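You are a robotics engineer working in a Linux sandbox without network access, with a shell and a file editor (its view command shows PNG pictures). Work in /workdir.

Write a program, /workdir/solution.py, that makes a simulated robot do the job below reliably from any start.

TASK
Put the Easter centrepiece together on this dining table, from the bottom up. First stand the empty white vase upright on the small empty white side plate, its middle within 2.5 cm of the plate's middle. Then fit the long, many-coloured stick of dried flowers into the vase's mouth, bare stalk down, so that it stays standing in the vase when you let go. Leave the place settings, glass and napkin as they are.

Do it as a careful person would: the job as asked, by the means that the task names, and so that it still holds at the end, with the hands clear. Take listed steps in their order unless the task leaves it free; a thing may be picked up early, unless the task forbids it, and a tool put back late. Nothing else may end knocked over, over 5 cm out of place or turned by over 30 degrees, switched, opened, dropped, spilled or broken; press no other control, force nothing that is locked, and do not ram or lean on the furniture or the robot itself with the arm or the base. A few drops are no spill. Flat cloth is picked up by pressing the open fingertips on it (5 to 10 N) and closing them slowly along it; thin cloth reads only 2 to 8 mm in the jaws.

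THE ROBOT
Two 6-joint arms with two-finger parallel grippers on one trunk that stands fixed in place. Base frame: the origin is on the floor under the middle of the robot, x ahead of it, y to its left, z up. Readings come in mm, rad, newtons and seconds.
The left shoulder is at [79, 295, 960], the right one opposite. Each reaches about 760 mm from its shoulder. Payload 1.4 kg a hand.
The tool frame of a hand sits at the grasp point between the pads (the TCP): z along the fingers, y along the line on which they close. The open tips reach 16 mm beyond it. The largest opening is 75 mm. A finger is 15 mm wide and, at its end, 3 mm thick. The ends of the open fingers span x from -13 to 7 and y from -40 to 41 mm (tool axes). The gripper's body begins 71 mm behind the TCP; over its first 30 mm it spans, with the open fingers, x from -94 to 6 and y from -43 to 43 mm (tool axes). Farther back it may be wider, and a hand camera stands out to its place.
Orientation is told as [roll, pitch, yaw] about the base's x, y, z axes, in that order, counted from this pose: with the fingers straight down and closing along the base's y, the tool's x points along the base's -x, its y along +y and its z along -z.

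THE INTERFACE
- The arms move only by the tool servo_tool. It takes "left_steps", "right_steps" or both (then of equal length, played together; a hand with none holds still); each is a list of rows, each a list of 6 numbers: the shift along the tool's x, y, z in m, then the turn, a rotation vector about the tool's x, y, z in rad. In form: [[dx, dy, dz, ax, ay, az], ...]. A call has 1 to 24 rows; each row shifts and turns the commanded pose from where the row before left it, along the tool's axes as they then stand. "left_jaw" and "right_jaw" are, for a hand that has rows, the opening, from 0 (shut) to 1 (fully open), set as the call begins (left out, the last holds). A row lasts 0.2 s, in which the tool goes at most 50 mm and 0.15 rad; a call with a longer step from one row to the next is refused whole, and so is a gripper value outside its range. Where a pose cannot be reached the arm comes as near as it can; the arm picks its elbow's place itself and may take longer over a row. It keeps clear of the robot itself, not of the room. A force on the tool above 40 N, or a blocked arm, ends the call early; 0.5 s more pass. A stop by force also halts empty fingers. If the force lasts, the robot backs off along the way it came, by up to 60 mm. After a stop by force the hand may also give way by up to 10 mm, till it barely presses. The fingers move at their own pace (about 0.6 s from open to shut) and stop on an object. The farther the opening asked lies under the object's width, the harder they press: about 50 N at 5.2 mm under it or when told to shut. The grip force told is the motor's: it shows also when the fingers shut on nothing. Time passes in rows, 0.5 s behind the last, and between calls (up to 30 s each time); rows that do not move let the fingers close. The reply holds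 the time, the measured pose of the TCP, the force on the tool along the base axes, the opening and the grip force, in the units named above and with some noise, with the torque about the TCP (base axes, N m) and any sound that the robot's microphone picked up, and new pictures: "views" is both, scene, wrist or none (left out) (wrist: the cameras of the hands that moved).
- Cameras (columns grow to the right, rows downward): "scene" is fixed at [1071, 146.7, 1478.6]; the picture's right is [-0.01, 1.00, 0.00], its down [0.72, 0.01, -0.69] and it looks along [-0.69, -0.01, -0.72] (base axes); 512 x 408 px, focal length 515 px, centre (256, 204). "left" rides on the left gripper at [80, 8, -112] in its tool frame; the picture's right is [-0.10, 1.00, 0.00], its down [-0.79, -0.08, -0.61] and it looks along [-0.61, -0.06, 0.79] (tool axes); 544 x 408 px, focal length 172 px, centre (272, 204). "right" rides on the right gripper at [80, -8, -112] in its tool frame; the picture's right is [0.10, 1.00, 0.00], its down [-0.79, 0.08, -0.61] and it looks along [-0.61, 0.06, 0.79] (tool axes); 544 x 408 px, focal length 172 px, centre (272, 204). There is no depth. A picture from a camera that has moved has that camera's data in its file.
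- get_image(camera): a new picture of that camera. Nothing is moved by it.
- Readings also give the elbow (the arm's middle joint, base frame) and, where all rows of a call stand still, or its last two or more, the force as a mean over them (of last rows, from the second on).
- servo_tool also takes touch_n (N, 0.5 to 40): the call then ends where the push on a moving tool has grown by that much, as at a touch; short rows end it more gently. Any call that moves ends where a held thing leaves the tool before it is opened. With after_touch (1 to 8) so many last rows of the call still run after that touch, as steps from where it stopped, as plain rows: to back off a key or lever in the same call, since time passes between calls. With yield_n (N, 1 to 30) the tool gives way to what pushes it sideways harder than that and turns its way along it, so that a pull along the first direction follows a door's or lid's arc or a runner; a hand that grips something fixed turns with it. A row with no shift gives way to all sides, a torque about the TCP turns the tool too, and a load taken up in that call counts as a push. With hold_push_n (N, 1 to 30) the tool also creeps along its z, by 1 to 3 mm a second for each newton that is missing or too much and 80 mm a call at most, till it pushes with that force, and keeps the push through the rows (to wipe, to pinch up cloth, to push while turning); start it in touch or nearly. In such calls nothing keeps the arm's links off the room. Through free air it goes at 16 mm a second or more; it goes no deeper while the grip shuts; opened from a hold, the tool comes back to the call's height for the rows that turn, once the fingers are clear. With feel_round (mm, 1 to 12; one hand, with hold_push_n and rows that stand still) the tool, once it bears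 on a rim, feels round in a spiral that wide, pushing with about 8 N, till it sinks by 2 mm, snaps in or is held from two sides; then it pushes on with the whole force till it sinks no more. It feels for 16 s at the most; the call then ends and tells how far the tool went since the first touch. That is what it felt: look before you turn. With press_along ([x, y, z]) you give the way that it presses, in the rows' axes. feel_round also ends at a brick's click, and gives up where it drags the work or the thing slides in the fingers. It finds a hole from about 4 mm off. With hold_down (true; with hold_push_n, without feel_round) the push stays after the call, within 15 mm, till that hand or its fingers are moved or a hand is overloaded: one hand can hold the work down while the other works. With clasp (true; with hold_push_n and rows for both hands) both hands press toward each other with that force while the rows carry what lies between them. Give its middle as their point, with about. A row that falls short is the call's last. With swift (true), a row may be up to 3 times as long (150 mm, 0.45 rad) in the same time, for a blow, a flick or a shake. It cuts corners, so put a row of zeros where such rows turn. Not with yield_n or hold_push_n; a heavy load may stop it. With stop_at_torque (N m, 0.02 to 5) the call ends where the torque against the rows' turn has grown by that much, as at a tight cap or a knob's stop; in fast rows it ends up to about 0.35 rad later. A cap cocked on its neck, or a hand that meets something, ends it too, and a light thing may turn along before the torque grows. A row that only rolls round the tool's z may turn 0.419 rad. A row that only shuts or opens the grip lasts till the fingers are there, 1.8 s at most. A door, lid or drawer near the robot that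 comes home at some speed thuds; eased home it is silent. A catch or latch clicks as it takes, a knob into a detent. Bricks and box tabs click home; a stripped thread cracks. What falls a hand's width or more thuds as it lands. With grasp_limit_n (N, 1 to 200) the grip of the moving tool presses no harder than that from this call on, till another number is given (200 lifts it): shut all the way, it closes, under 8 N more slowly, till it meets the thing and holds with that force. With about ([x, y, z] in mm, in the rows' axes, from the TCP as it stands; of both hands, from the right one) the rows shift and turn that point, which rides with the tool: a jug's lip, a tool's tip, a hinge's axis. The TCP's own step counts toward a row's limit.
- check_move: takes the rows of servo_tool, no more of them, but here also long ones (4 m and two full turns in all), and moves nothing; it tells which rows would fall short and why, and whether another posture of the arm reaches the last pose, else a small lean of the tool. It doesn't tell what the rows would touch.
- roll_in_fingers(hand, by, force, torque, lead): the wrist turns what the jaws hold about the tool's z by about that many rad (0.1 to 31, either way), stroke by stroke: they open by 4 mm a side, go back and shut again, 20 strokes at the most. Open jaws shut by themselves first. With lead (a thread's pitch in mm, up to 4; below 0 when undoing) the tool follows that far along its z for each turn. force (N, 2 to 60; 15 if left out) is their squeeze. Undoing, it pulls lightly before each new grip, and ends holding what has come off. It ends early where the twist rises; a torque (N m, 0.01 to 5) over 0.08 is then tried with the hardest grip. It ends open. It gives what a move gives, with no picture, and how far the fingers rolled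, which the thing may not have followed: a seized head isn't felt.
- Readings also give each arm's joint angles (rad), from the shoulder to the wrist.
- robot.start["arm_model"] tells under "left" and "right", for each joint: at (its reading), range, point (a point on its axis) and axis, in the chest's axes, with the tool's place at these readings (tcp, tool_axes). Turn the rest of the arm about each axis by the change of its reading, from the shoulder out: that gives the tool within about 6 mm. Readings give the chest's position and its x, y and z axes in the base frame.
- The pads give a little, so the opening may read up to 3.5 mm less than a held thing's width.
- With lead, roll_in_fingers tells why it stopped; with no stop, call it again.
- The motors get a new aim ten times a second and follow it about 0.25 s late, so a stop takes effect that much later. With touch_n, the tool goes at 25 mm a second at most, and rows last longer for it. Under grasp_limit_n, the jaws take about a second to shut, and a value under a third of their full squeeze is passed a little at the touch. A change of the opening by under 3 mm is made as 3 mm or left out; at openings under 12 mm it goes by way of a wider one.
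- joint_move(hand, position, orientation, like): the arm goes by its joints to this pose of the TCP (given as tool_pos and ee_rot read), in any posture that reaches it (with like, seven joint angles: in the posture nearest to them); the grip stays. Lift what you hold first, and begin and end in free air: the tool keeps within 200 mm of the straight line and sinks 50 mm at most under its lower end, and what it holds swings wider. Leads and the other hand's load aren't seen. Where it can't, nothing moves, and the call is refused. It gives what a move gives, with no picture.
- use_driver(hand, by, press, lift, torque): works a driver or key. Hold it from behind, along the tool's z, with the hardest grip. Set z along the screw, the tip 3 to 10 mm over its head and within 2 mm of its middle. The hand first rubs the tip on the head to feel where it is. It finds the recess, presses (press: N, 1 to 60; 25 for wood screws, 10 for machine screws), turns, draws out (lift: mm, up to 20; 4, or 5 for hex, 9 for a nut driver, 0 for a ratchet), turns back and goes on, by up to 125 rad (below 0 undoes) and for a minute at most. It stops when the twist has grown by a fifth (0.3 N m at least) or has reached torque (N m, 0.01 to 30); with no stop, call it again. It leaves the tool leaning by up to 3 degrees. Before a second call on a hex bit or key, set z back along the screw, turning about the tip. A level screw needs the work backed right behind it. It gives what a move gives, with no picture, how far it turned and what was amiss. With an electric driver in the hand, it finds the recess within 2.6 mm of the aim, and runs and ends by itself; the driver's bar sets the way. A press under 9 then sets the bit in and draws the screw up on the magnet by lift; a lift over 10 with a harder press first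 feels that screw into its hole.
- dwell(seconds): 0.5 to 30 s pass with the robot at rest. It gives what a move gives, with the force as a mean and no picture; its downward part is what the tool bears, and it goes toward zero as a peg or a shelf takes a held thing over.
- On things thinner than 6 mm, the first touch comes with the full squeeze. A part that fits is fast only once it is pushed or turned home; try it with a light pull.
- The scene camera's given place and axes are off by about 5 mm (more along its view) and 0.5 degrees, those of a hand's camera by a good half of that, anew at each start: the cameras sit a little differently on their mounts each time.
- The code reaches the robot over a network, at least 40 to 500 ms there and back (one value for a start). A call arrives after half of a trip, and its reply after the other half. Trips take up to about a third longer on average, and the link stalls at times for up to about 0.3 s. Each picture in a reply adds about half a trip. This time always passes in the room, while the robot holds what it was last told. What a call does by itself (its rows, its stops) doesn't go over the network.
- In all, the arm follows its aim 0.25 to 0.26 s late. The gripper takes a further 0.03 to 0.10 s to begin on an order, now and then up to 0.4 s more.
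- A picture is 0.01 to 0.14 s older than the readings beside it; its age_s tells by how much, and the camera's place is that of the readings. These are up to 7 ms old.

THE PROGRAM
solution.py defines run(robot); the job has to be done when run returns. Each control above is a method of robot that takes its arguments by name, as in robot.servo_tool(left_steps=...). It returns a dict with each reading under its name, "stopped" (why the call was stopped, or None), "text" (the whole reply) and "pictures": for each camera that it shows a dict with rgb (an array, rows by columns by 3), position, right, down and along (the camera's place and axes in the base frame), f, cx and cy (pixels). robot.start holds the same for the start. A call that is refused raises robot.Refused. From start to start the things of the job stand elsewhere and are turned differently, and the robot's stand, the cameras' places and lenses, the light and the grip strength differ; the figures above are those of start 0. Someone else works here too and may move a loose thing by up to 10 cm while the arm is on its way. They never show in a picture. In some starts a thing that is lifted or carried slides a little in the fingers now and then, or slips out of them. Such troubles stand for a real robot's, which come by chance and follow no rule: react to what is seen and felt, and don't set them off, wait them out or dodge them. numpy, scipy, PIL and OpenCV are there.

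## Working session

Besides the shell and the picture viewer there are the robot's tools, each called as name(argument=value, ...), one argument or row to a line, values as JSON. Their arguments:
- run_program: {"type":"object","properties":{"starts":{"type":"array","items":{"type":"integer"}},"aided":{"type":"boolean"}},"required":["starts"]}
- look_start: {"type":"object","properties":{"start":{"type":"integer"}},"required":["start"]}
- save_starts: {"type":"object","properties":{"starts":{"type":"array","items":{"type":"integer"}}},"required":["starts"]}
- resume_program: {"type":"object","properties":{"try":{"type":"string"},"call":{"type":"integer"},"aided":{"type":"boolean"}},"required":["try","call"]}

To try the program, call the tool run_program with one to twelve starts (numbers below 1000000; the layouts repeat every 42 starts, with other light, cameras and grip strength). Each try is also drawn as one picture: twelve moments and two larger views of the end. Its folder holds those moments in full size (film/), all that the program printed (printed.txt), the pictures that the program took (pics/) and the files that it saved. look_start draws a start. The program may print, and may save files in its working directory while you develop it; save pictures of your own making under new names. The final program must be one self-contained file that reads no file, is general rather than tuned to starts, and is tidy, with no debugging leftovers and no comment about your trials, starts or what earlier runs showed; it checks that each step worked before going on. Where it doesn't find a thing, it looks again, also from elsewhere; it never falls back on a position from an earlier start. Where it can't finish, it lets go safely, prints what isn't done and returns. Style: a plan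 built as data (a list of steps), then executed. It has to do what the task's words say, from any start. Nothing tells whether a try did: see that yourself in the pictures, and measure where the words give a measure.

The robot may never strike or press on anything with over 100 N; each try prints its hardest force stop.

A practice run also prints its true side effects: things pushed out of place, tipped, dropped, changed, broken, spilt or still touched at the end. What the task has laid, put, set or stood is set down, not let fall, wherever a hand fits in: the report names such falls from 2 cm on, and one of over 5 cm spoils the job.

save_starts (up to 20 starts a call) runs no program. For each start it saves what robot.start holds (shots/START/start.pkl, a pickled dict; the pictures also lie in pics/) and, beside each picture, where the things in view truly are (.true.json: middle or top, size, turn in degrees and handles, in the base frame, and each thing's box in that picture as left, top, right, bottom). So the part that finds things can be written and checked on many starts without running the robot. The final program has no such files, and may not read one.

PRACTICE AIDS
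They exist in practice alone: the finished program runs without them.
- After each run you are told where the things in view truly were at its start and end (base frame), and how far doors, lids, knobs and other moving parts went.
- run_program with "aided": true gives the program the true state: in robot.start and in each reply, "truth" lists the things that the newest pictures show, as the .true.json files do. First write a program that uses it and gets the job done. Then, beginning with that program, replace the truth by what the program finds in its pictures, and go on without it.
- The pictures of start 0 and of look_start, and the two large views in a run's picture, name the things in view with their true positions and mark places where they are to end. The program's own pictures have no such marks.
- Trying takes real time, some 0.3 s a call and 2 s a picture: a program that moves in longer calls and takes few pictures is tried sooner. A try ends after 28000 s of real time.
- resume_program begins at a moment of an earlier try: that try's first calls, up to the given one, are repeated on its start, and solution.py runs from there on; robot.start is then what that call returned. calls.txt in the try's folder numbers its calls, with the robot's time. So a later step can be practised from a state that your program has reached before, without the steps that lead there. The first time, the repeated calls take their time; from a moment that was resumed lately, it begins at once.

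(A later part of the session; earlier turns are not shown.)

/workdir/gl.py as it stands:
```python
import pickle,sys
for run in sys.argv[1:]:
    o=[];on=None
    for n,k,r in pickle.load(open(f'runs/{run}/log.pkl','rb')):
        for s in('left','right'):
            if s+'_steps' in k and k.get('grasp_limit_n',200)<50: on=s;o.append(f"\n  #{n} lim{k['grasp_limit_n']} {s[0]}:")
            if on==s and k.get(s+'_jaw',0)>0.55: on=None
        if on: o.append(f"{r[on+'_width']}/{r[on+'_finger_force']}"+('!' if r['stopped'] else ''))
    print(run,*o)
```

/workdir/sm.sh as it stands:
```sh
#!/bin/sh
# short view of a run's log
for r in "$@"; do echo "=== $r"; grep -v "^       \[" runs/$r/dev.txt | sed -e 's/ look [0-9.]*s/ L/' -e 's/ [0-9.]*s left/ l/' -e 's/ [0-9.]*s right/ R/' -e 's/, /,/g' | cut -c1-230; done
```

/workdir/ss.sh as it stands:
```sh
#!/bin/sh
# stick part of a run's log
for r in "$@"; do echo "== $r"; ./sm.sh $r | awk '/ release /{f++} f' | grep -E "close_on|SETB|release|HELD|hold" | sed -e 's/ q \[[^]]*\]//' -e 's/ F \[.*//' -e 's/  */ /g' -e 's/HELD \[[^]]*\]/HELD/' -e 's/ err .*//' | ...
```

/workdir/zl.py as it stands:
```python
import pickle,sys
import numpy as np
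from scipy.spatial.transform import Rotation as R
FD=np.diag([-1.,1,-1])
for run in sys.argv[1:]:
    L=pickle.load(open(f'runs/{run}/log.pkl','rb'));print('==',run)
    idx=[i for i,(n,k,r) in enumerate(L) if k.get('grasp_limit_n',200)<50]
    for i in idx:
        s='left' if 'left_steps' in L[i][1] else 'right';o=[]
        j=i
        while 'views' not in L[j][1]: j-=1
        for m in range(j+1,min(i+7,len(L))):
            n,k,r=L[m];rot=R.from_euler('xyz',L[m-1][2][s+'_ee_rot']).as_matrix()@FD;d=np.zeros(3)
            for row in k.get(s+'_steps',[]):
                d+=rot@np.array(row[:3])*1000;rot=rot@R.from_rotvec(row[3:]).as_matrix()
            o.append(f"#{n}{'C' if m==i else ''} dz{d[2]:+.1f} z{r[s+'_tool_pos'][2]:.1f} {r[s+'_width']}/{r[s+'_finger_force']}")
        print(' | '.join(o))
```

```bash
cd /workdir && python3 gl.py 086_start200 086_start208 086_start209 086_start210 086_start211 086_start212 086_start213 086_start216; ./ss.sh 086_start209 086_start213
```

```text
086_start200 
  #41 lim2.5 l: 25.9/5.5 26.0/6.1 26.0/6.0 26.0/6.0 25.2/1.9 25.2/1.9 25.2/2.5 
  #65 lim2.5 l: 26.0/4.4 26.0/4.9 26.0/4.8 26.2/5.0 26.0/4.5 27.4/0.0 23.9/4.3! 23.9/4.1 23.8/3.7 23.9/3.7 
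  #92 lim2.5 l: 26.0/4.5 26.0/4.7 26.0/4.7 26.0/5.3 26.0/4.8 26.0/4.5 26.0/4.7 26.0/4.7 26.0/5.3 26.0/3.4 26.0/4.1 26.0/4.2 26.0/4.6 26.0/3.9 26.0/3.9 25.9/4.0
086_start208 
  #41 lim2.5 l: 27.4/1.6 27.4/2.0 27.4/1.6 27.2/0.7 27.2/1.1 27.2/0.8 27.2/0.2 
  #65 lim2.5 l: 26.1/5.4 26.1/5.7 26.3/5.5 26.3/6.2 26.3/5.6 26.3/5.2 26.3/5.4 26.3/5.4 26.3/5.7 26.3/5.0 26.3/5.5 26.3/5.9 26.3/5.5 26.3/5.6 25.9/5.3
086_start209 
  #39 lim2.5 l: 21.8/0.4 20.2/4.9 20.2/5.2 20.2/5.8 19.9/3.5 19.9/4.1 19.7/3.6 19.7/3.6 
  #63 lim2.5 l: 21.1/5.1 21.1/4.8 21.1/5.4 21.1/4.6 21.1/4.9 21.1/4.2 21.1/4.3 21.1/4.5 21.1/4.7 21.1/4.4 21.1/4.7 21.1/4.5 21.1/4.2 21.1/4.7 20.9/4.6
086_start210 
  #41 lim2.5 l: 25.4/2.4 25.4/2.1 25.4/2.2 25.4/2.1 25.1/2.2 25.4/1.3 25.4/2.1 
  #65 lim2.5 l: 26.2/5.1 26.2/4.7 26.2/5.2 26.2/4.9 26.2/5.2 26.2/5.2 26.2/5.2 26.2/4.7 26.2/4.2 26.2/4.7 26.2/5.2 26.2/4.7 26.2/4.9 26.2/4.3 26.2/4.3
086_start211 
  #42 lim2.5 l: 25.9/4.8 25.9/5.1 25.9/5.1 25.9/5.0 25.3/1.7 25.3/1.8 25.4/2.2 
  #66 lim2.5 l: 25.4/4.9 25.4/4.8 25.4/5.1 25.4/4.9 25.4/4.6 25.4/5.1 25.4/4.7 25.4/4.8 25.4/5.1 25.4/4.9 25.4/4.8 25.4/5.5 25.4/5.1 25.4/5.3 25.4/4.5 25.4/5.0
086_start212 
  #40 lim2.5 l: 27.0/1.4 27.0/1.5 27.0/2.1 27.0/1.6 26.9/1.0 26.9/0.8 26.9/1.3 
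  #63 lim2.5 l: 26.0/4.7 26.0/4.9 26.0/5.5 25.2/0.0! 25.2/0.0 25.2/0.1 
  #86 lim2.5 l: 25.8/5.7 25.8/6.8 25.8/6.2 25.8/5.4 25.8/5.4 25.8/5.5 25.8/4.8 25.8/5.7 25.8/5.8 25.8/5.6 25.8/5.6 25.8/4.9 25.8/5.3 25.8/5.4 25.8/5.7 25.8/5.1
086_start213 
  #94 lim2.5 l: 22.5/4.7 22.5/5.1 22.5/4.5 22.5/5.1 22.5/4.8 22.5/4.8 22.5/4.4 
  #118 lim2.5 l: 23.9/5.7 23.9/5.1 23.9/5.1 23.9/4.4 23.9/4.9 23.9/5.0 23.9/5.0 23.9/4.8 23.9/4.9 23.7/3.2 23.5/3.2 
  #146 lim2.5 l: 21.0/15.0 18.5/3.4 18.6/6.1 18.6/6.2 18.6/5.7 18.6/6.2 18.6/5.8 18.6/5.6 18.6/5.4 18.6/5.4 18.6/5.6 18.5/4.8 18.5/5.5 18.5/5.2 18.3/4.1 18.3/4.4 18.1/3.2
086_start216 
  #46 lim2.5 l: 25.4/2.8 25.4/2.0 25.4/2.6 25.4/2.6 25.4/2.5 25.4/1.8 25.4/1.8 
  #71 lim2.5 l: 29.4/1.7 29.4/1.4 34.3/0.0 34.3/0.0 34.3/0.0 
  #76 lim2.5 l: 28.1/3.6 28.1/3.6 28.1/3.3 28.1/3.0 28.1/3.2 28.1/3.4 28.1/3.0 28.1/2.8 28.1/3.4 28.1/3.2 28.1/3.1 28.1/3.0 28.1/3.2 28.1/3.1 28.1/3.4 28.1/2.7 28.1/3.0 28.1/3.4
== 086_start209
 hold [-132,0,-37] [0.94,0.0,0.34] tilt 28
#41 t=109 close_on l tcp [527,44,783] miss [0,-1,-2] w 20.2 g 5.2
#49 t=124 release l tcp [696,204,784] miss [4,-3,-3] w 47.8 g 0.0
 hold [225,0,50] [-0.98,0.0,-0.17] tilt 22
#64 t=164 close_on l tcp [624,144,783] miss [0,0,-3] w 21.1 g 4.8
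 HELD [ 0. 0. -0.01] [-2. -0. 4. 1. 6. 1.] s 229 w 21.1 tilt 89 [645,172,874]
 HELD [ 0.01 -0.01 -0. ] [ 1. -2. -1. -2. -0. -5.] s 230 w 21.1 tilt 13 [583,-49,1091]
 HELD [-0. 0. 0.] [-0. 0. 1. 0. -1. 1.] s 229 w 21.1 tilt 18 [591,-46,1003]
#80 t=200 release l tcp [615,-14,973] miss [-1,1,-3] w 74.9 g 0.0
#35 dz-7.7 z818.3 47.8/0.0 | #36 dz-39.5 z786.1 47.8/0.4 | #37 dz+36.5 z796.8 47.8/0.2 | #38 dz-27.8 z786.3 47.8/0.1 | #39C dz+0.0 z784.8 21.8/0.4 | #40 dz+0.0 z785.0 20.2/4.9 | #41 dz+0.0 z785.0 20.2/5.2 | #42 dz+0.0 z785.4 20.2/5.8 | #43 dz+24.9 z793.0 19.9/3.5 | #44 dz-15.8 z792.6 19.9/4.1 | #45 dz-0.7 z795.5 19.7/3.6
#59 dz-8.8 z815.2 48.0/0.0 | #60 dz-34.0 z783.7 48.0/0.4 | #61 dz+33.2 z791.4 48.0/0.1 | #62 dz-28.7 z783.8 48.0/0.1 | #63C dz+0.0 z782.0 21.1/5.1 | #64 dz+0.0 z782.0 21.1/4.8 | #65 dz+0.0 z782.4 21.1/5.4 | #66 dz+38.0 z807.0 21.1/4.6 | #67 dz+31.3 z833.8 21.1/4.9 | #68 dz+26.3 z857.9 21.1/4.2 | #69 dz+26.3 z885.4 21.1/4.3
== 086_start213
 hold [-117,0,-31] [0.94,0.0,0.34] tilt 28
#95 t=219 close_on l tcp [503,81,783] miss [-2,-1,-2] w 22.5 g 5.1
#103 t=233 release l tcp [667,245,784] miss [-1,0,-4] w 48.4 g 0.1
 hold [-178,0,113] [0.87,0.0,-0.5] tilt 31
#119 t=273 close_on l tcp [608,188,781] miss [1,1,-3] w 23.9 g 5.1
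 HELD [-0. -0.01 -0. ] [-1. 0. 6. -4. 4. 1.] s 214 w 23.9 tilt 90 [617,208,865]
 SETBACK the stick cannot be stood in the vase
 hold [-193,0,80] [0.94,0.0,-0.34] tilt 22
#148 t=331 close_on l tcp [602,190,781] miss [0,0,-3] w 18.6 g 6.1
 HELD [-0. -0.01 0. ] [-2. 2. 3. -1. 3. 1.] s 211 w 18.6 tilt 90 [602,211,870]
 HELD [0. 0.01 0. ] [ 0. 1. 1. -7. 1. -1.] s 211 w 18.5 tilt 11 [497,-19,1087]
 HELD [ 0. -0. 0.01] [ 0. 1. -0. 0. -0. 2.] s 211 w 18.3 tilt 17 [497,-16,1003]
#165 t=370 release l tcp [466,3,956] miss [-3,0,-1] w 75.0 g 0.0
#90 dz-8.2 z809.7 47.6/0.3 | #91 dz-39.3 z783.5 47.7/0.6 | #92 dz+34.7 z789.2 47.6/0.1 | #93 dz-26.5 z784.0 47.6/0.0 | #94C dz+0.0 z782.2 22.5/4.7 | #95 dz+0.0 z782.2 22.5/5.1 | #96 dz+0.0 z782.2 22.5/4.5 | #97 dz+23.1 z788.0 22.5/5.1 | #98 dz-15.9 z785.6 22.5/4.8 | #99 dz-1.7 z786.1 22.5/4.8 | #100 dz-10.8 z779.6 22.5/4.4
#113 dz-4.3 z803.4 48.0/0.0 | #114 dz-42.7 z776.4 48.2/0.2 | #115 dz+36.6 z780.4 48.0/0.0 | #116 dz-28.1 z776.8 48.0/0.5 | #117 dz+2.0 z776.9 48.0/0.0 | #118C dz+0.0 z775.8 23.9/5.7 | #119 dz+0.0 z775.8 23.9/5.1 | #120 dz+0.0 z775.8 23.9/5.1 | #121 dz+36.1 z794.8 23.9/4.4 | #122 dz+30.7 z821.7 23.9/4.9 | #123 dz+26.2 z847.3 23.9/5.0 | #124 dz+26.2 z872.8 23.9/5.0
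#141 dz-7.9 z801.0 47.5/0.1 | #142 dz-41.1 z777.4 47.6/0.3 | #143 dz+39.2 z784.4 47.5/0.1 | #144 dz-28.2 z777.7 47.5/0.1 | #145 dz+2.1 z778.1 47.6/0.6 | #146C dz+0.0 z776.4 21.0/15.0 | #147 dz+0.0 z776.6 18.5/3.4 | #148 dz+0.0 z776.5 18.6/6.1 | #149 dz+0.0 z776.5 18.6/6.2 | #150 dz+42.4 z798.6 18.6/5.7 | #151 dz+26.2 z825.1 18.6/6.2 | #152 dz+23.7 z848.8 18.6/5.8
```

```bash
cd /workdir && ls runs/086_start209; ls *.py | tr '\n' ' '; ls runs | sed 's/_start.*//' | sort | uniq -c | awk '{printf "%s:%s ",$2,$1}'; ls *.md *.txt
```

```text
calls.txt
dev.txt
film
film.png
log.pkl
looks.pkl
pics
printed.txt
solution.py
band.py band2.py band3.py band4.py collect.py core.py cyc.py dent.py dent2.py dent3.py dev.py devlib.py devvis.py final.py gl.py good_v1.py kin.py lib.py lk.py mock.py mont.py pv.py replay.py ser.py ser2.py ser3.py show.py solution.py t1.py t10.py t11.py t12.py t13.py t14.py t15.py t16.py t17.py t18.py t19.py t2.py t20.py t21.py t22.py t23.py t24.py t25.py t26.py t27.py t28.py t29.py t3.py t30.py t31.py t32.py t33.py t34.py t35.py t36.py t37.py t38.py t39.py t4.py t40.py t41.py t42.py t43.py t44.py t45.py t46.py t47.py t48.py t49.py t5.py t50.py t51.py t52.py t6.py t7.py t8.py t9.py track.py v2.py v3.py v4.py zl.py 004:1 005:1 006:1 007:1 008:1 009:3 010:2 011:1 012:4 013:3 014:3 015:1 016:1 017:3 018:1 019:1 020:3 021:1 022:4 023:1 024:4 025:1 026:1 027:1 028:1 029:1 030:1 031:1 032:1 033:1 034:1 035:1 036:1 037:1 038:1 039:1 040:1 041:1 042:2 043:1 044:4 045:8 046:8 047:1 048:1 049:1 050:1 051:1 052:1 053:1 054:1 055:1 056:1 057:1 058:1 059:1 060:1 061:1 062:1 063:1 064:1 065:1 066:1 067:1 068:1 069:1 070:1 071:1 072:1 073:1 074:1 075:4 076:2 077:8 078:1 079:1 080:1 081:1 082:1 083:1 084:1 085:1 086:8 o3.txtls: cannot access '*.md': No such file or directory
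```

```bash
cd /workdir && for r in 078 079 080 081 082 083 084 085; do d=$(ls -d runs/${r}_*); echo "=== $d"; head -c 1500 $d/printed.txt; done; echo; cat runs/085*/solution.py | head -80
```

```text
=== runs/078_start200
Traceback (most recent call last):
  File "solution.py", line 20, in run
    call(S,w+1-0.2*F);call(S,None,9)
    ~~~~^^^^^^^^^^^^^
  File "solution.py", line 9, in call
    r=robot.servo_tool(left_steps=rows,**k);return r['left_width'],r['left_finger_force'],r['clock']
Refused: -0.08973333333333335 is not a number from 0 to 1
=== runs/079_start204
Traceback (most recent call last):
  File "solution.py", line 16, in run
    w2,F2,t2=call(S,w+d)
             ~~~~^^^^^^^
  File "solution.py", line 9, in call
    r=robot.servo_tool(left_steps=rows,**k);return r['left_width'],r['left_finger_force'],r['clock']
Refused: -0.029066666666666664 is not a number from 0 to 1
=== runs/080_start200
=== runs/081_start204
=== runs/082_start200
=== runs/083_start204
=== runs/084_start200
=== runs/085_start204

import numpy as np
S=[[0.]*6]
def run(robot):
    out=open('dent.txt','w');rng=np.random.default_rng(4)
    def call(rows,w=None,lim=None):
        k={}
        if w is not None:k['left_jaw']=max(w,0)/75
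        if lim is not None:k['grasp_limit_n']=lim
        r=robot.servo_tool(left_steps=rows,**k);return r['left_width'],r['left_finger_force'],r['clock']
    o=[]
    for c in range(50):
        call(S*3,45+3*rng.random())
        a=call(S*6,0.0,2.5);w,F,t=call(S)
        if w<14: break
        w2,F2,t2=call(S,w+0.7-0.33*F);e=call(S*2)
        jolt=abs(w2-w)>0.35 or F2>F+3 or abs(e[0]-w)>0.35
        f=call(S*3,None,F+3) if c%3==2 else e
        o.append((f'({a[0]}/{a[1]})' if abs(a[0]-w)>0.4 else '')+f'{w}/{F}'+(f'>>{w2}/{F2},{e[0]}/{e[1]}' if jolt else '')+('T' if t2-t>1.3 else '')+(f'L>{f[0]}/{f[1]}' if abs(f[0]-e[0])>0.35 else ''))
    print(*o,file=out)
    out.flush()
```

```bash
cd /workdir && for r in 047 049 051 053 055 057 059 061 063 065 067 069 071 073 074; do d=$(ls -d runs/${r}_*); echo "=== $d $(head -c 150 $d/solution.py | head -2 | tr '\n' ' ')"; head -c 700 $d/printed.txt; done
```

```text
=== runs/047_start119 def run(robot):     s=robot.start 
{'clock': 240.1, 'left_width': 23.6, 'left_finger_force': 2.3, 'left_contact_force': [0.9, -0.5, 0.0], 'left_tool_pos': [524.8, 181.5, 783.0]}
=== runs/049_start119 def run(robot):     s=robot.start 
{'clock': 269.5, 'left_width': 21.4, 'left_finger_force': 5.3, 'left_contact_force': [-1.0, 0.5, 0.0], 'left_tool_pos': [524.3, 181.5, 783.0]}
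=== runs/051_start119 def run(robot):     s=robot.start 
{'clock': 235.4, 'left_width': 48.0, 'left_finger_force': 0.0, 'left_contact_force': [2.4, -1.1, -2.3], 'left_tool_pos': [524.6, 181.0, 781.8]}
=== runs/053_start119 def run(robot):     s=robot.start 
{'clock': 184.0, 'left_width': 21.0, 'left_finger_force': 6.2, 'left_contact_force': [-4.8, 0.9, 0.0], 'left_tool_pos': [514.2, 170.6, 781.8]}
=== runs/055_start119 import sys;sys.path.insert(0,"/workdir") from dent import * 
=== runs/057_start119 import sys;sys.path.insert(0,"/workdir") from dent2 import * 
=== runs/059_start119 import sys;sys.path.insert(0,"/workdir") from dent2 import * 
=== runs/061_start119 import sys;sys.path.insert(0,"/workdir") from dent2 import * 
=== runs/063_start119 import sys;sys.path.insert(0,"/workdir") from dent3 import * 
=== runs/065_start119 import sys;sys.path.insert(0,"/workdir") from dent3 import * 
=== runs/067_start101 import sys;sys.path.insert(0,"/workdir") from dent3 import * 
Traceback (most recent call last):
  File "solution.py", line 3, in run
    def run(robot): stairs(robot,[200,7.5],100,2,1.8,0.3)
                    ~~~~~~^^^^^^^^^^^^^^^^^^^^^^^^^^^^^^^
  File "/workdir/dent3.py", line 29, in stairs
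    L=limits[k%len(limits)];o=c+rng.uniform(3.5,6.5);r=t.call(S*2,o,L);tr=[(0,r['left_width'],r['left_finger_force'],0)]
                                                       ~~~~~~^^^^^^^^^
  File "/workdir/dent2.py", line 10, in call
    return === runs/069_start119 import sys;sys.path.insert(0,"/workdir") from dent3 import * 
=== runs/071_start119 import sys;sys.path.insert(0,"/workdir") from dent3 import * 
=== runs/073_start119 import sys;sys.path.insert(0,"/workdir") from dent3 import * 
=== runs/074_start101 import sys;sys.path.insert(0,"/workdir") from dent3 import * 
```

```bash
cd /workdir && cat dent.py dent2.py dent3.py; for r in 080 081 082 083 084 085; do d=$(ls -d runs/${r}_*); echo "=== $d"; cat $d/dent.txt | head -c 1500; done
```

```text
import sys;sys.path.insert(0,"/workdir")
import numpy as np,cv2
S=[[0.]*6]
class T:
    def __init__(s,robot): s.r=robot;s.out=open('dent.txt','w');s.o=[]
    def ask(s,w,n=4,lim=None,more=1):
        k={} if lim is None else dict(grasp_limit_n=lim)
        r=s.r.servo_tool(left_steps=S*n,left_jaw=w/75,**k);t=f"{w:.1f}{'' if lim is None else '@%g'%lim}>{r['left_width']}/{r['left_finger_force']}"+(f"<{r['stopped']}>" if r['stopped'] else '')
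        for _ in range(more): r=s.r.servo_tool(left_steps=S);t+=f",{r['left_width']}/{r['left_finger_force']}"
        s.o.append(t);return r['left_width'],r['left_finger_force']
    def pic(s):
        r=s.r.servo_tool(left_steps=S*3,views='wrist');im=np.asarray(r['pictures']['left']['rgb'],float)[60:150,200:340]
        m=np.clip((im[...,2]-im[...,1]-4)/16,0,1)
        print(*s.o,'  PX %.1f'%m.sum(1).mean(),file=s.out);s.out.flush();s.o=[]
import sys;sys.path.insert(0,"/workdir")
import numpy as np,cv2
S=[[0.]*6]
class T:
    def __init__(s,robot,side='left'): s.r=robot;s.out=open('dent.txt','w');s.o=[];s.side=side;s.sign=1
    def g(s,r): return f"{r[s.side+'_width']}/{r[s.side+'_finger_force']}"+('!' if r['stopped'] else '')
    def call(s,rows,w=None,lim=None,**k):
        if w is not None:k[s.side+'_jaw']=w/75
        if lim is not None:k['grasp_limit_n']=lim
        return s.r.servo_tool(**{s.side+'_steps':rows},**k)
    def open(s,w):
        r=s.call(S*3,w,200);s.o.append(f"  [{r[s.side+'_width']}]"+('!' if r['stopped'] else ''))
    def close(s,w,lim,tiny=True):
        s.sign*=-1
        r=s.call([[s.sign*1e-4,0,0,0,0,0]] if tiny else S*4,w,lim);t=f"{w:.1f}@{lim:g}>"+s.g(r)
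        r=s.r.dwell(seconds=0.5);t+=','+s.g(r)
        r=s.call(S);t+=','+s.g(r)
        s.o.append(t);return r[s.side+'_width'],r[s.side+'_finger_force']
    def pic(s):
        s.call(S*3,48,200)
        r=s.call(S,views='wrist');im=np.asarray(r['pictures'][s.side]['rgb'],float)[60:150,200:340]
        m=np.clip((im[...,2]-im[...,1]-4)/16,0,1)
        print(*s.o,'  PX %.1f'%m.sum(1).mean(),file=s.out);s.out.flush();s.o=[]
import sys,pickle;sys.path.insert(0,"/workdir")
from dent2 import *
def series(robot,limits,n=150,seed=1,lo=35,hi=48,rows=1):
    t=T(robot);rng=np.random.default_rng(seed);log=[]
    for k in range(n):
        L=limits[k%len(limits)];o=rng.uniform(lo,hi);r=t.call(S*3,o,200);c0=r['clock'];tr=[]
        t.sign*=-1
        r=t.call([[t.sign*1e-4,0,0,0,0,0]]+S*(rows-1),0,L);tr.append((r['clock']-c0,r['left_width'],r['left_finger_force']))
        for j in range(3):
            r=t.call(S);tr.append((r['clock']-c0,r['left_width'],r['left_finger_force']))
        log.append((L,o,tr));pickle.dump(log,open('series.pkl','wb'))
        if tr[-1][1]<19: break
    t.call(S*3,48,200)
def series2(robot,limits,n=150,seed=1,lo=42,hi=48):
    t=T(robot);rng=np.random.default_rng(seed);log=[]
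    for k in range(n):
        L=limits[k%len(limits)];o=rng.uniform(lo,hi);r=t.call(S*2,o,200);c0=r['clock'];tr=[]
        t.sign*=-1
        r=t.call([[t.sign*1e-4,0,0,0,0,0]],0,L);tr.append((r['clock']-c0,r['left_width'],r['left_finger_force']));st=[r['stopped']]
        r=t.call(S*3,r['left_width']+0.7);tr.append((r['clock']-c0,r['left_width'],r['left_finger_force']));st+=[r['stopped']]
        r=t.call(S*12);tr.append((r['clock']-c0,r['left_width'],r['left_finger_force']));st+=[r['stopped']]
        log.append((L,o,tr));pickle.dump(log,open('series.pkl','wb'))
        if any(st): print(k,st,file=t.out);t.out.flush()
        if tr[-1][1]<19: break
    t.call(S*3,48,200)
def stairs(robot,limits,n=100,seed=1,ask=1.7,stop=0.5):
    t=T(robot);rng=np.random.default_rng(seed);log=[];c=30.5
    for k in range(n):
        L=limits[k%len(limits)];o=c+rng.uniform(3.5,6.5);r=t.call(S*2,o,L);tr=[(0,r['left_width'],r['left_finger_force'],0)]
        for j in range(5):
            a=r['left_width']-ask
            r=t.call(S*3,a);tr.append((a,r['left_width'],r['left_finger_force'],bool(r['stopped'])))
            if r['left_finger_force']>0.25:
                r=t.call(S*6);tr.append((0,r['left_width'],r['left_finger_force'],bool(r['stopped'])))
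                if (tr[-1][2]+tr[-2][2])/2>stop: break
        c=0.5*c+0.5*(tr[-1][1]+tr[-1][2]/1.26)
        log.append((L,o,tr));pickle.dump(log,open('series.pkl','wb'))
        if c<21: break
    t.call(S*3,48,200)
def saw(robot,L,c,ask=2.1):
    t=T(robot);o=[]
    for d in np.repeat(np.arange(0.5,3.01,0.5),10):
        r=t.call(S*2,c-d+8,L);r=t.call(S*2,c-d+3);a=t.g(r)
        r=t.call(S*3,r['left_width']-ask);a+='>'+t.g(r);w=r['left_width']
        r=t.call(S*4);o.append(a+(','+t.g(r) if abs(r['left_width']-w)>0.25 else f",{r['left_finger_force']}"))
        if len(o)==10: print(d,*o,file=t.out);t.out.flush();o=[]
    t.call(S*3,48,200)
def saw2(robot,L,start,asks):
    t=T(robot);o=[]
    for ask in np.repeat(asks,12):
        r=t.call(S*2,start+5,L);r=t.call(S*2,start);a=t.g(r);w0=r['left_width']
        r=t.call(S*3,w0-ask);a+=f">{r['left_width']-w0:.1f}/{r['left_finger_force']}"+'!'*bool(r['stopped']);w=r['left_width']
        r=t.call(S*4);o.append(a+(','+t.g(r) if abs(r['left_width']-w)>0.25 else f",{r['left_finger_force']}"))
        if len(o)==12: print(ask,*o,file=t.out);t.out.flush();o=[]
    t.call(S*3,48,200)
def soft(robot,n,force,seed=0,first=33):
    t=T(robot);rng=np.random.default_rng(seed);log=[];y0=a0=0
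    for k in range(n):
        y,a=rng.uniform(-4,4),rng.uniform(-.05,.05)
        t.call(S,48,200);r=t.call([[0,0,0,0,0,-a0],[0,(y-y0)/1000,0,0,0,0],[0,0,0,0,0,a]]);y0,a0=y,a;tr=[]
        def order(d):
            nonlocal r
            c=r['clock'];w=r['left_width'];r=t.call(S,None if d is None else w+d)
            tr.append((d,r['left_width'],r['left_finger_force'],bool(r['stopped']),r['clock']-c));return r['left_finger_force']
        f=order(round(first-r['left_width'])+0.4)
        for j in range(14):
            if f>force-0.7:
                f=np.mean([f,order(0.7),order(None)])
                if f>force: break
            order(3.4);f=order(-3.6)
        log.append((f,tr));pickle.dump(log,open('series.pkl','wb'))
        if r['left_width']<21: break
    t.call(S*3,48,200)
=== runs/080_start200
0.15 25.8/2.6 25.5/3.2 24.4/5.3>>25.9/3.6,25.9/2.3,dt1.5 24.9/4.0 24.2/6.2 23.7/5.7>>26.9/1.8,23.9/1.8,dt1.7 21.8/3.3 24.9/2.9 25.9/3.1 29.3/1.5 26.7/1.7 28.3/1.8 25.1/2.2 26.9/2.8 28.1/1.7 27.9/1.8 25.1/5.8 27.6/1.8 25.1/5.9 26.0/3.8 28.6/0.9 26.2/2.6 24.6/6.2>>28.1/2.3,28.0/1.6,dt2.0 27.6/2.0
0.45 27.9/1.9 24.9/5.4>>28.4/2.5,28.1/1.6,dt1.7 26.0/3.2 27.4/1.5 27.9/1.1 26.0/3.9 25.9/2.9 23.2/5.4>>27.0/4.2,26.6/2.0,dt1.6 24.8/3.9 25.1/3.1 27.3/1.6 26.9/2.2 23.2/6.2>>26.2/11.9,24.4/4.9,dt1.7 26.6/1.2 27.0/1.8 23.7/3.3>>27.3/2.7,23.9/0.1,dt1.6
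0.7 0.0/24.9
=== runs/081_start204
0.15 26.9/3.3>>29.2/4.9,28.5/1.9,dt1.4 26.9/3.0 26.9/2.8 28.5/1.5 24.6/5.4>>26.9/11.3,25.4/3.4,dt1.6 21.1/5.5>>24.6/2.4,21.4/5.2,dt1.4 22.2/3.7 21.8/4.8 22.6/3.4 21.4/4.8 22.2/4.0 22.2/4.6 23.8/1.7 24.2/1.5 23.4/2.0 23.8/1.5 21.4/4.9 23.8/1.3 23.4/1.9 22.2/3.7 23.4/2.1 23.8/1.6 21.8/4.0 20.7/6.9>>22.2/7.5,21.4/4.3,dt1.6
0.45 23.0/2.5 21.8/4.1 19.5/6.2>>23.0/2.3,19.1/7.5,dt1.4 21.8/2.0 19.1/6.1>>22.6/2.1,19.5/5.6,dt1.3 19.9/5.5 19.9/4.9 21.8/1.9 21.4/1.8 19.1/6.1>>21.4/4.7,21.1/2.8,dt1.4 21.4/2.2 20.3/3.6 20.3/3.5 21.4/1.3 20.3/3.5 19.5/5.4
0.7 20.3/3.9 21.4/2.0 19.5/5.8>>21.4/13.0,20.3/0.1,dt1.6 16.4/4.8 17.6/2.3 17.2/2.9 17.6/2.1 17.2/2.5 16.4/4.9 16.4/4.5 15.6/5.9 17.2/2.7
0.9 15.6/6.1>>19.1/1.8,12.5/24.3,dt1.4 13.3/6.1>>14.4/6.6,14.0/3.5,dt1.4
=== runs/082_start200
(0.7, 1, 1) 24.1/5.7>>24.6/4.8,24.6/4.2,dt1.5 23.9/6.1>>26.6/8.4,24.5/0.3,dt1.7
(0.15, 1, 1) 23.7/5.6>>27.0/9.3,23.8/1.8,dt1.6 20.6/5.4
(-0.5, 1, 0) 24.6/5.3 16.9/5.5
(0.7, 3, 0) 23.9/5.9>>27.4/2.4,27.3/2.1,dt1.8
(0.7, 1, 2) 24.6/5.7
(0.15, 3, 0) 24.5/5.6
=== runs/083_start204
(0.7, 1, 1) 25.4/5.8 21.4/6.6>>23.0/3.8,22.6/3.2,dt1.6 16.4/5.7>>19.1/8.0,16.8/0.1,dt1.4
(0.15, 1, 1) 25.0/5.9 21.1/6.1>>24.2/11.8,21.1/2.2,dt1.3
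(-0.5, 1, 0) 24.2/6.2 16.8/5.4
(0.7, 3, 0) 23.0/5.3 16.8/6.0
(0.7, 1, 2) 22.2/6.0 16.4/6.1>>16.8/6.1,16.8/5.5,dt1.3
(0.15, 3, 0) 21.8/6.8>>25.4/1.8,22.2/4.9,dt1.3 16.8/4.9
=== runs/084_start200
27.4/1.1 24.4/5.3 24.4/5.0 (21.0/4.3)21.7/5.3 22.5/3.8 24.8/1.6 24.2/1.8 24.5/2.0 23.1/2.9 23.0/4.0 24.4/2.2 22.3/5.7 21.0/6.1 (29.5/2.4)23.2/3.4 22.0/4.0 27.4/2.7 25.5/1.8 (26.0/1.5)21.3/5.9 25.8/1.8 (25.3/0.6)21.6/12.6>>19.5/5.7,19.5/6.1T (26.5/3.4)19.9/7.2 (23.4/1.6)20.3/0.7>>25.9/2.3,25.9/2.1T 19.6/5.0 22.3/5.6 24.5/4.9 25.2/3.4 25.1/3.6 24.5/5.1 26.0/2.6 24.9/3.3 26.7/1.4 26.0/2.0 26.7/1.7>>28.1/5.8,27.2/1.8T 26.7/2.4 24.6/4.2 27.2/1.9 24.9/4.2 26.6/1.5 26.5/2.2 24.6/4.6 25.3/3.1 27.0/2.0 24.9/4.1 24.4/4.8 25.1/4.4 26.6/1.6>>28.0/5.7,27.0/1.8T 24.9/4.3 27.2/1.7 24.4/5.4 25.1/3.7
=== runs/085_start204
26.5/3.9 25.0/6.2 26.5/2.9 28.1/1.7 25.7/4.2 26.9/3.0 26.5/3.9 26.5/2.7 26.5/3.8 24.2/5.6 23.8/5.7 25.0/2.9 25.0/3.5 24.2/5.6 24.2/4.5 24.6/3.8 (21.8/1.2)19.5/17.3>>19.9/6.0,19.9/7.0T 20.3/5.2 20.7/3.9 19.9/5.8 18.7/6.4 21.1/2.0 19.9/4.0 21.1/2.4 19.1/5.6 19.5/4.3 19.5/5.3 21.1/2.3 19.1/5.1 (21.8/1.8)21.4/1.7 19.5/4.9 19.5/5.3 21.1/2.0 19.5/4.8 (18.7/6.8)19.1/5.5 21.1/1.9 19.1/5.2 21.1/3.3 19.5/4.8 21.8/1.4 19.5/4.2 21.1/2.9 (17.9/17.5)18.7/6.1 19.5/4.2 19.1/5.1 18.3/6.5 17.9/6.4 18.3/6.3L>16.8/0.1
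```

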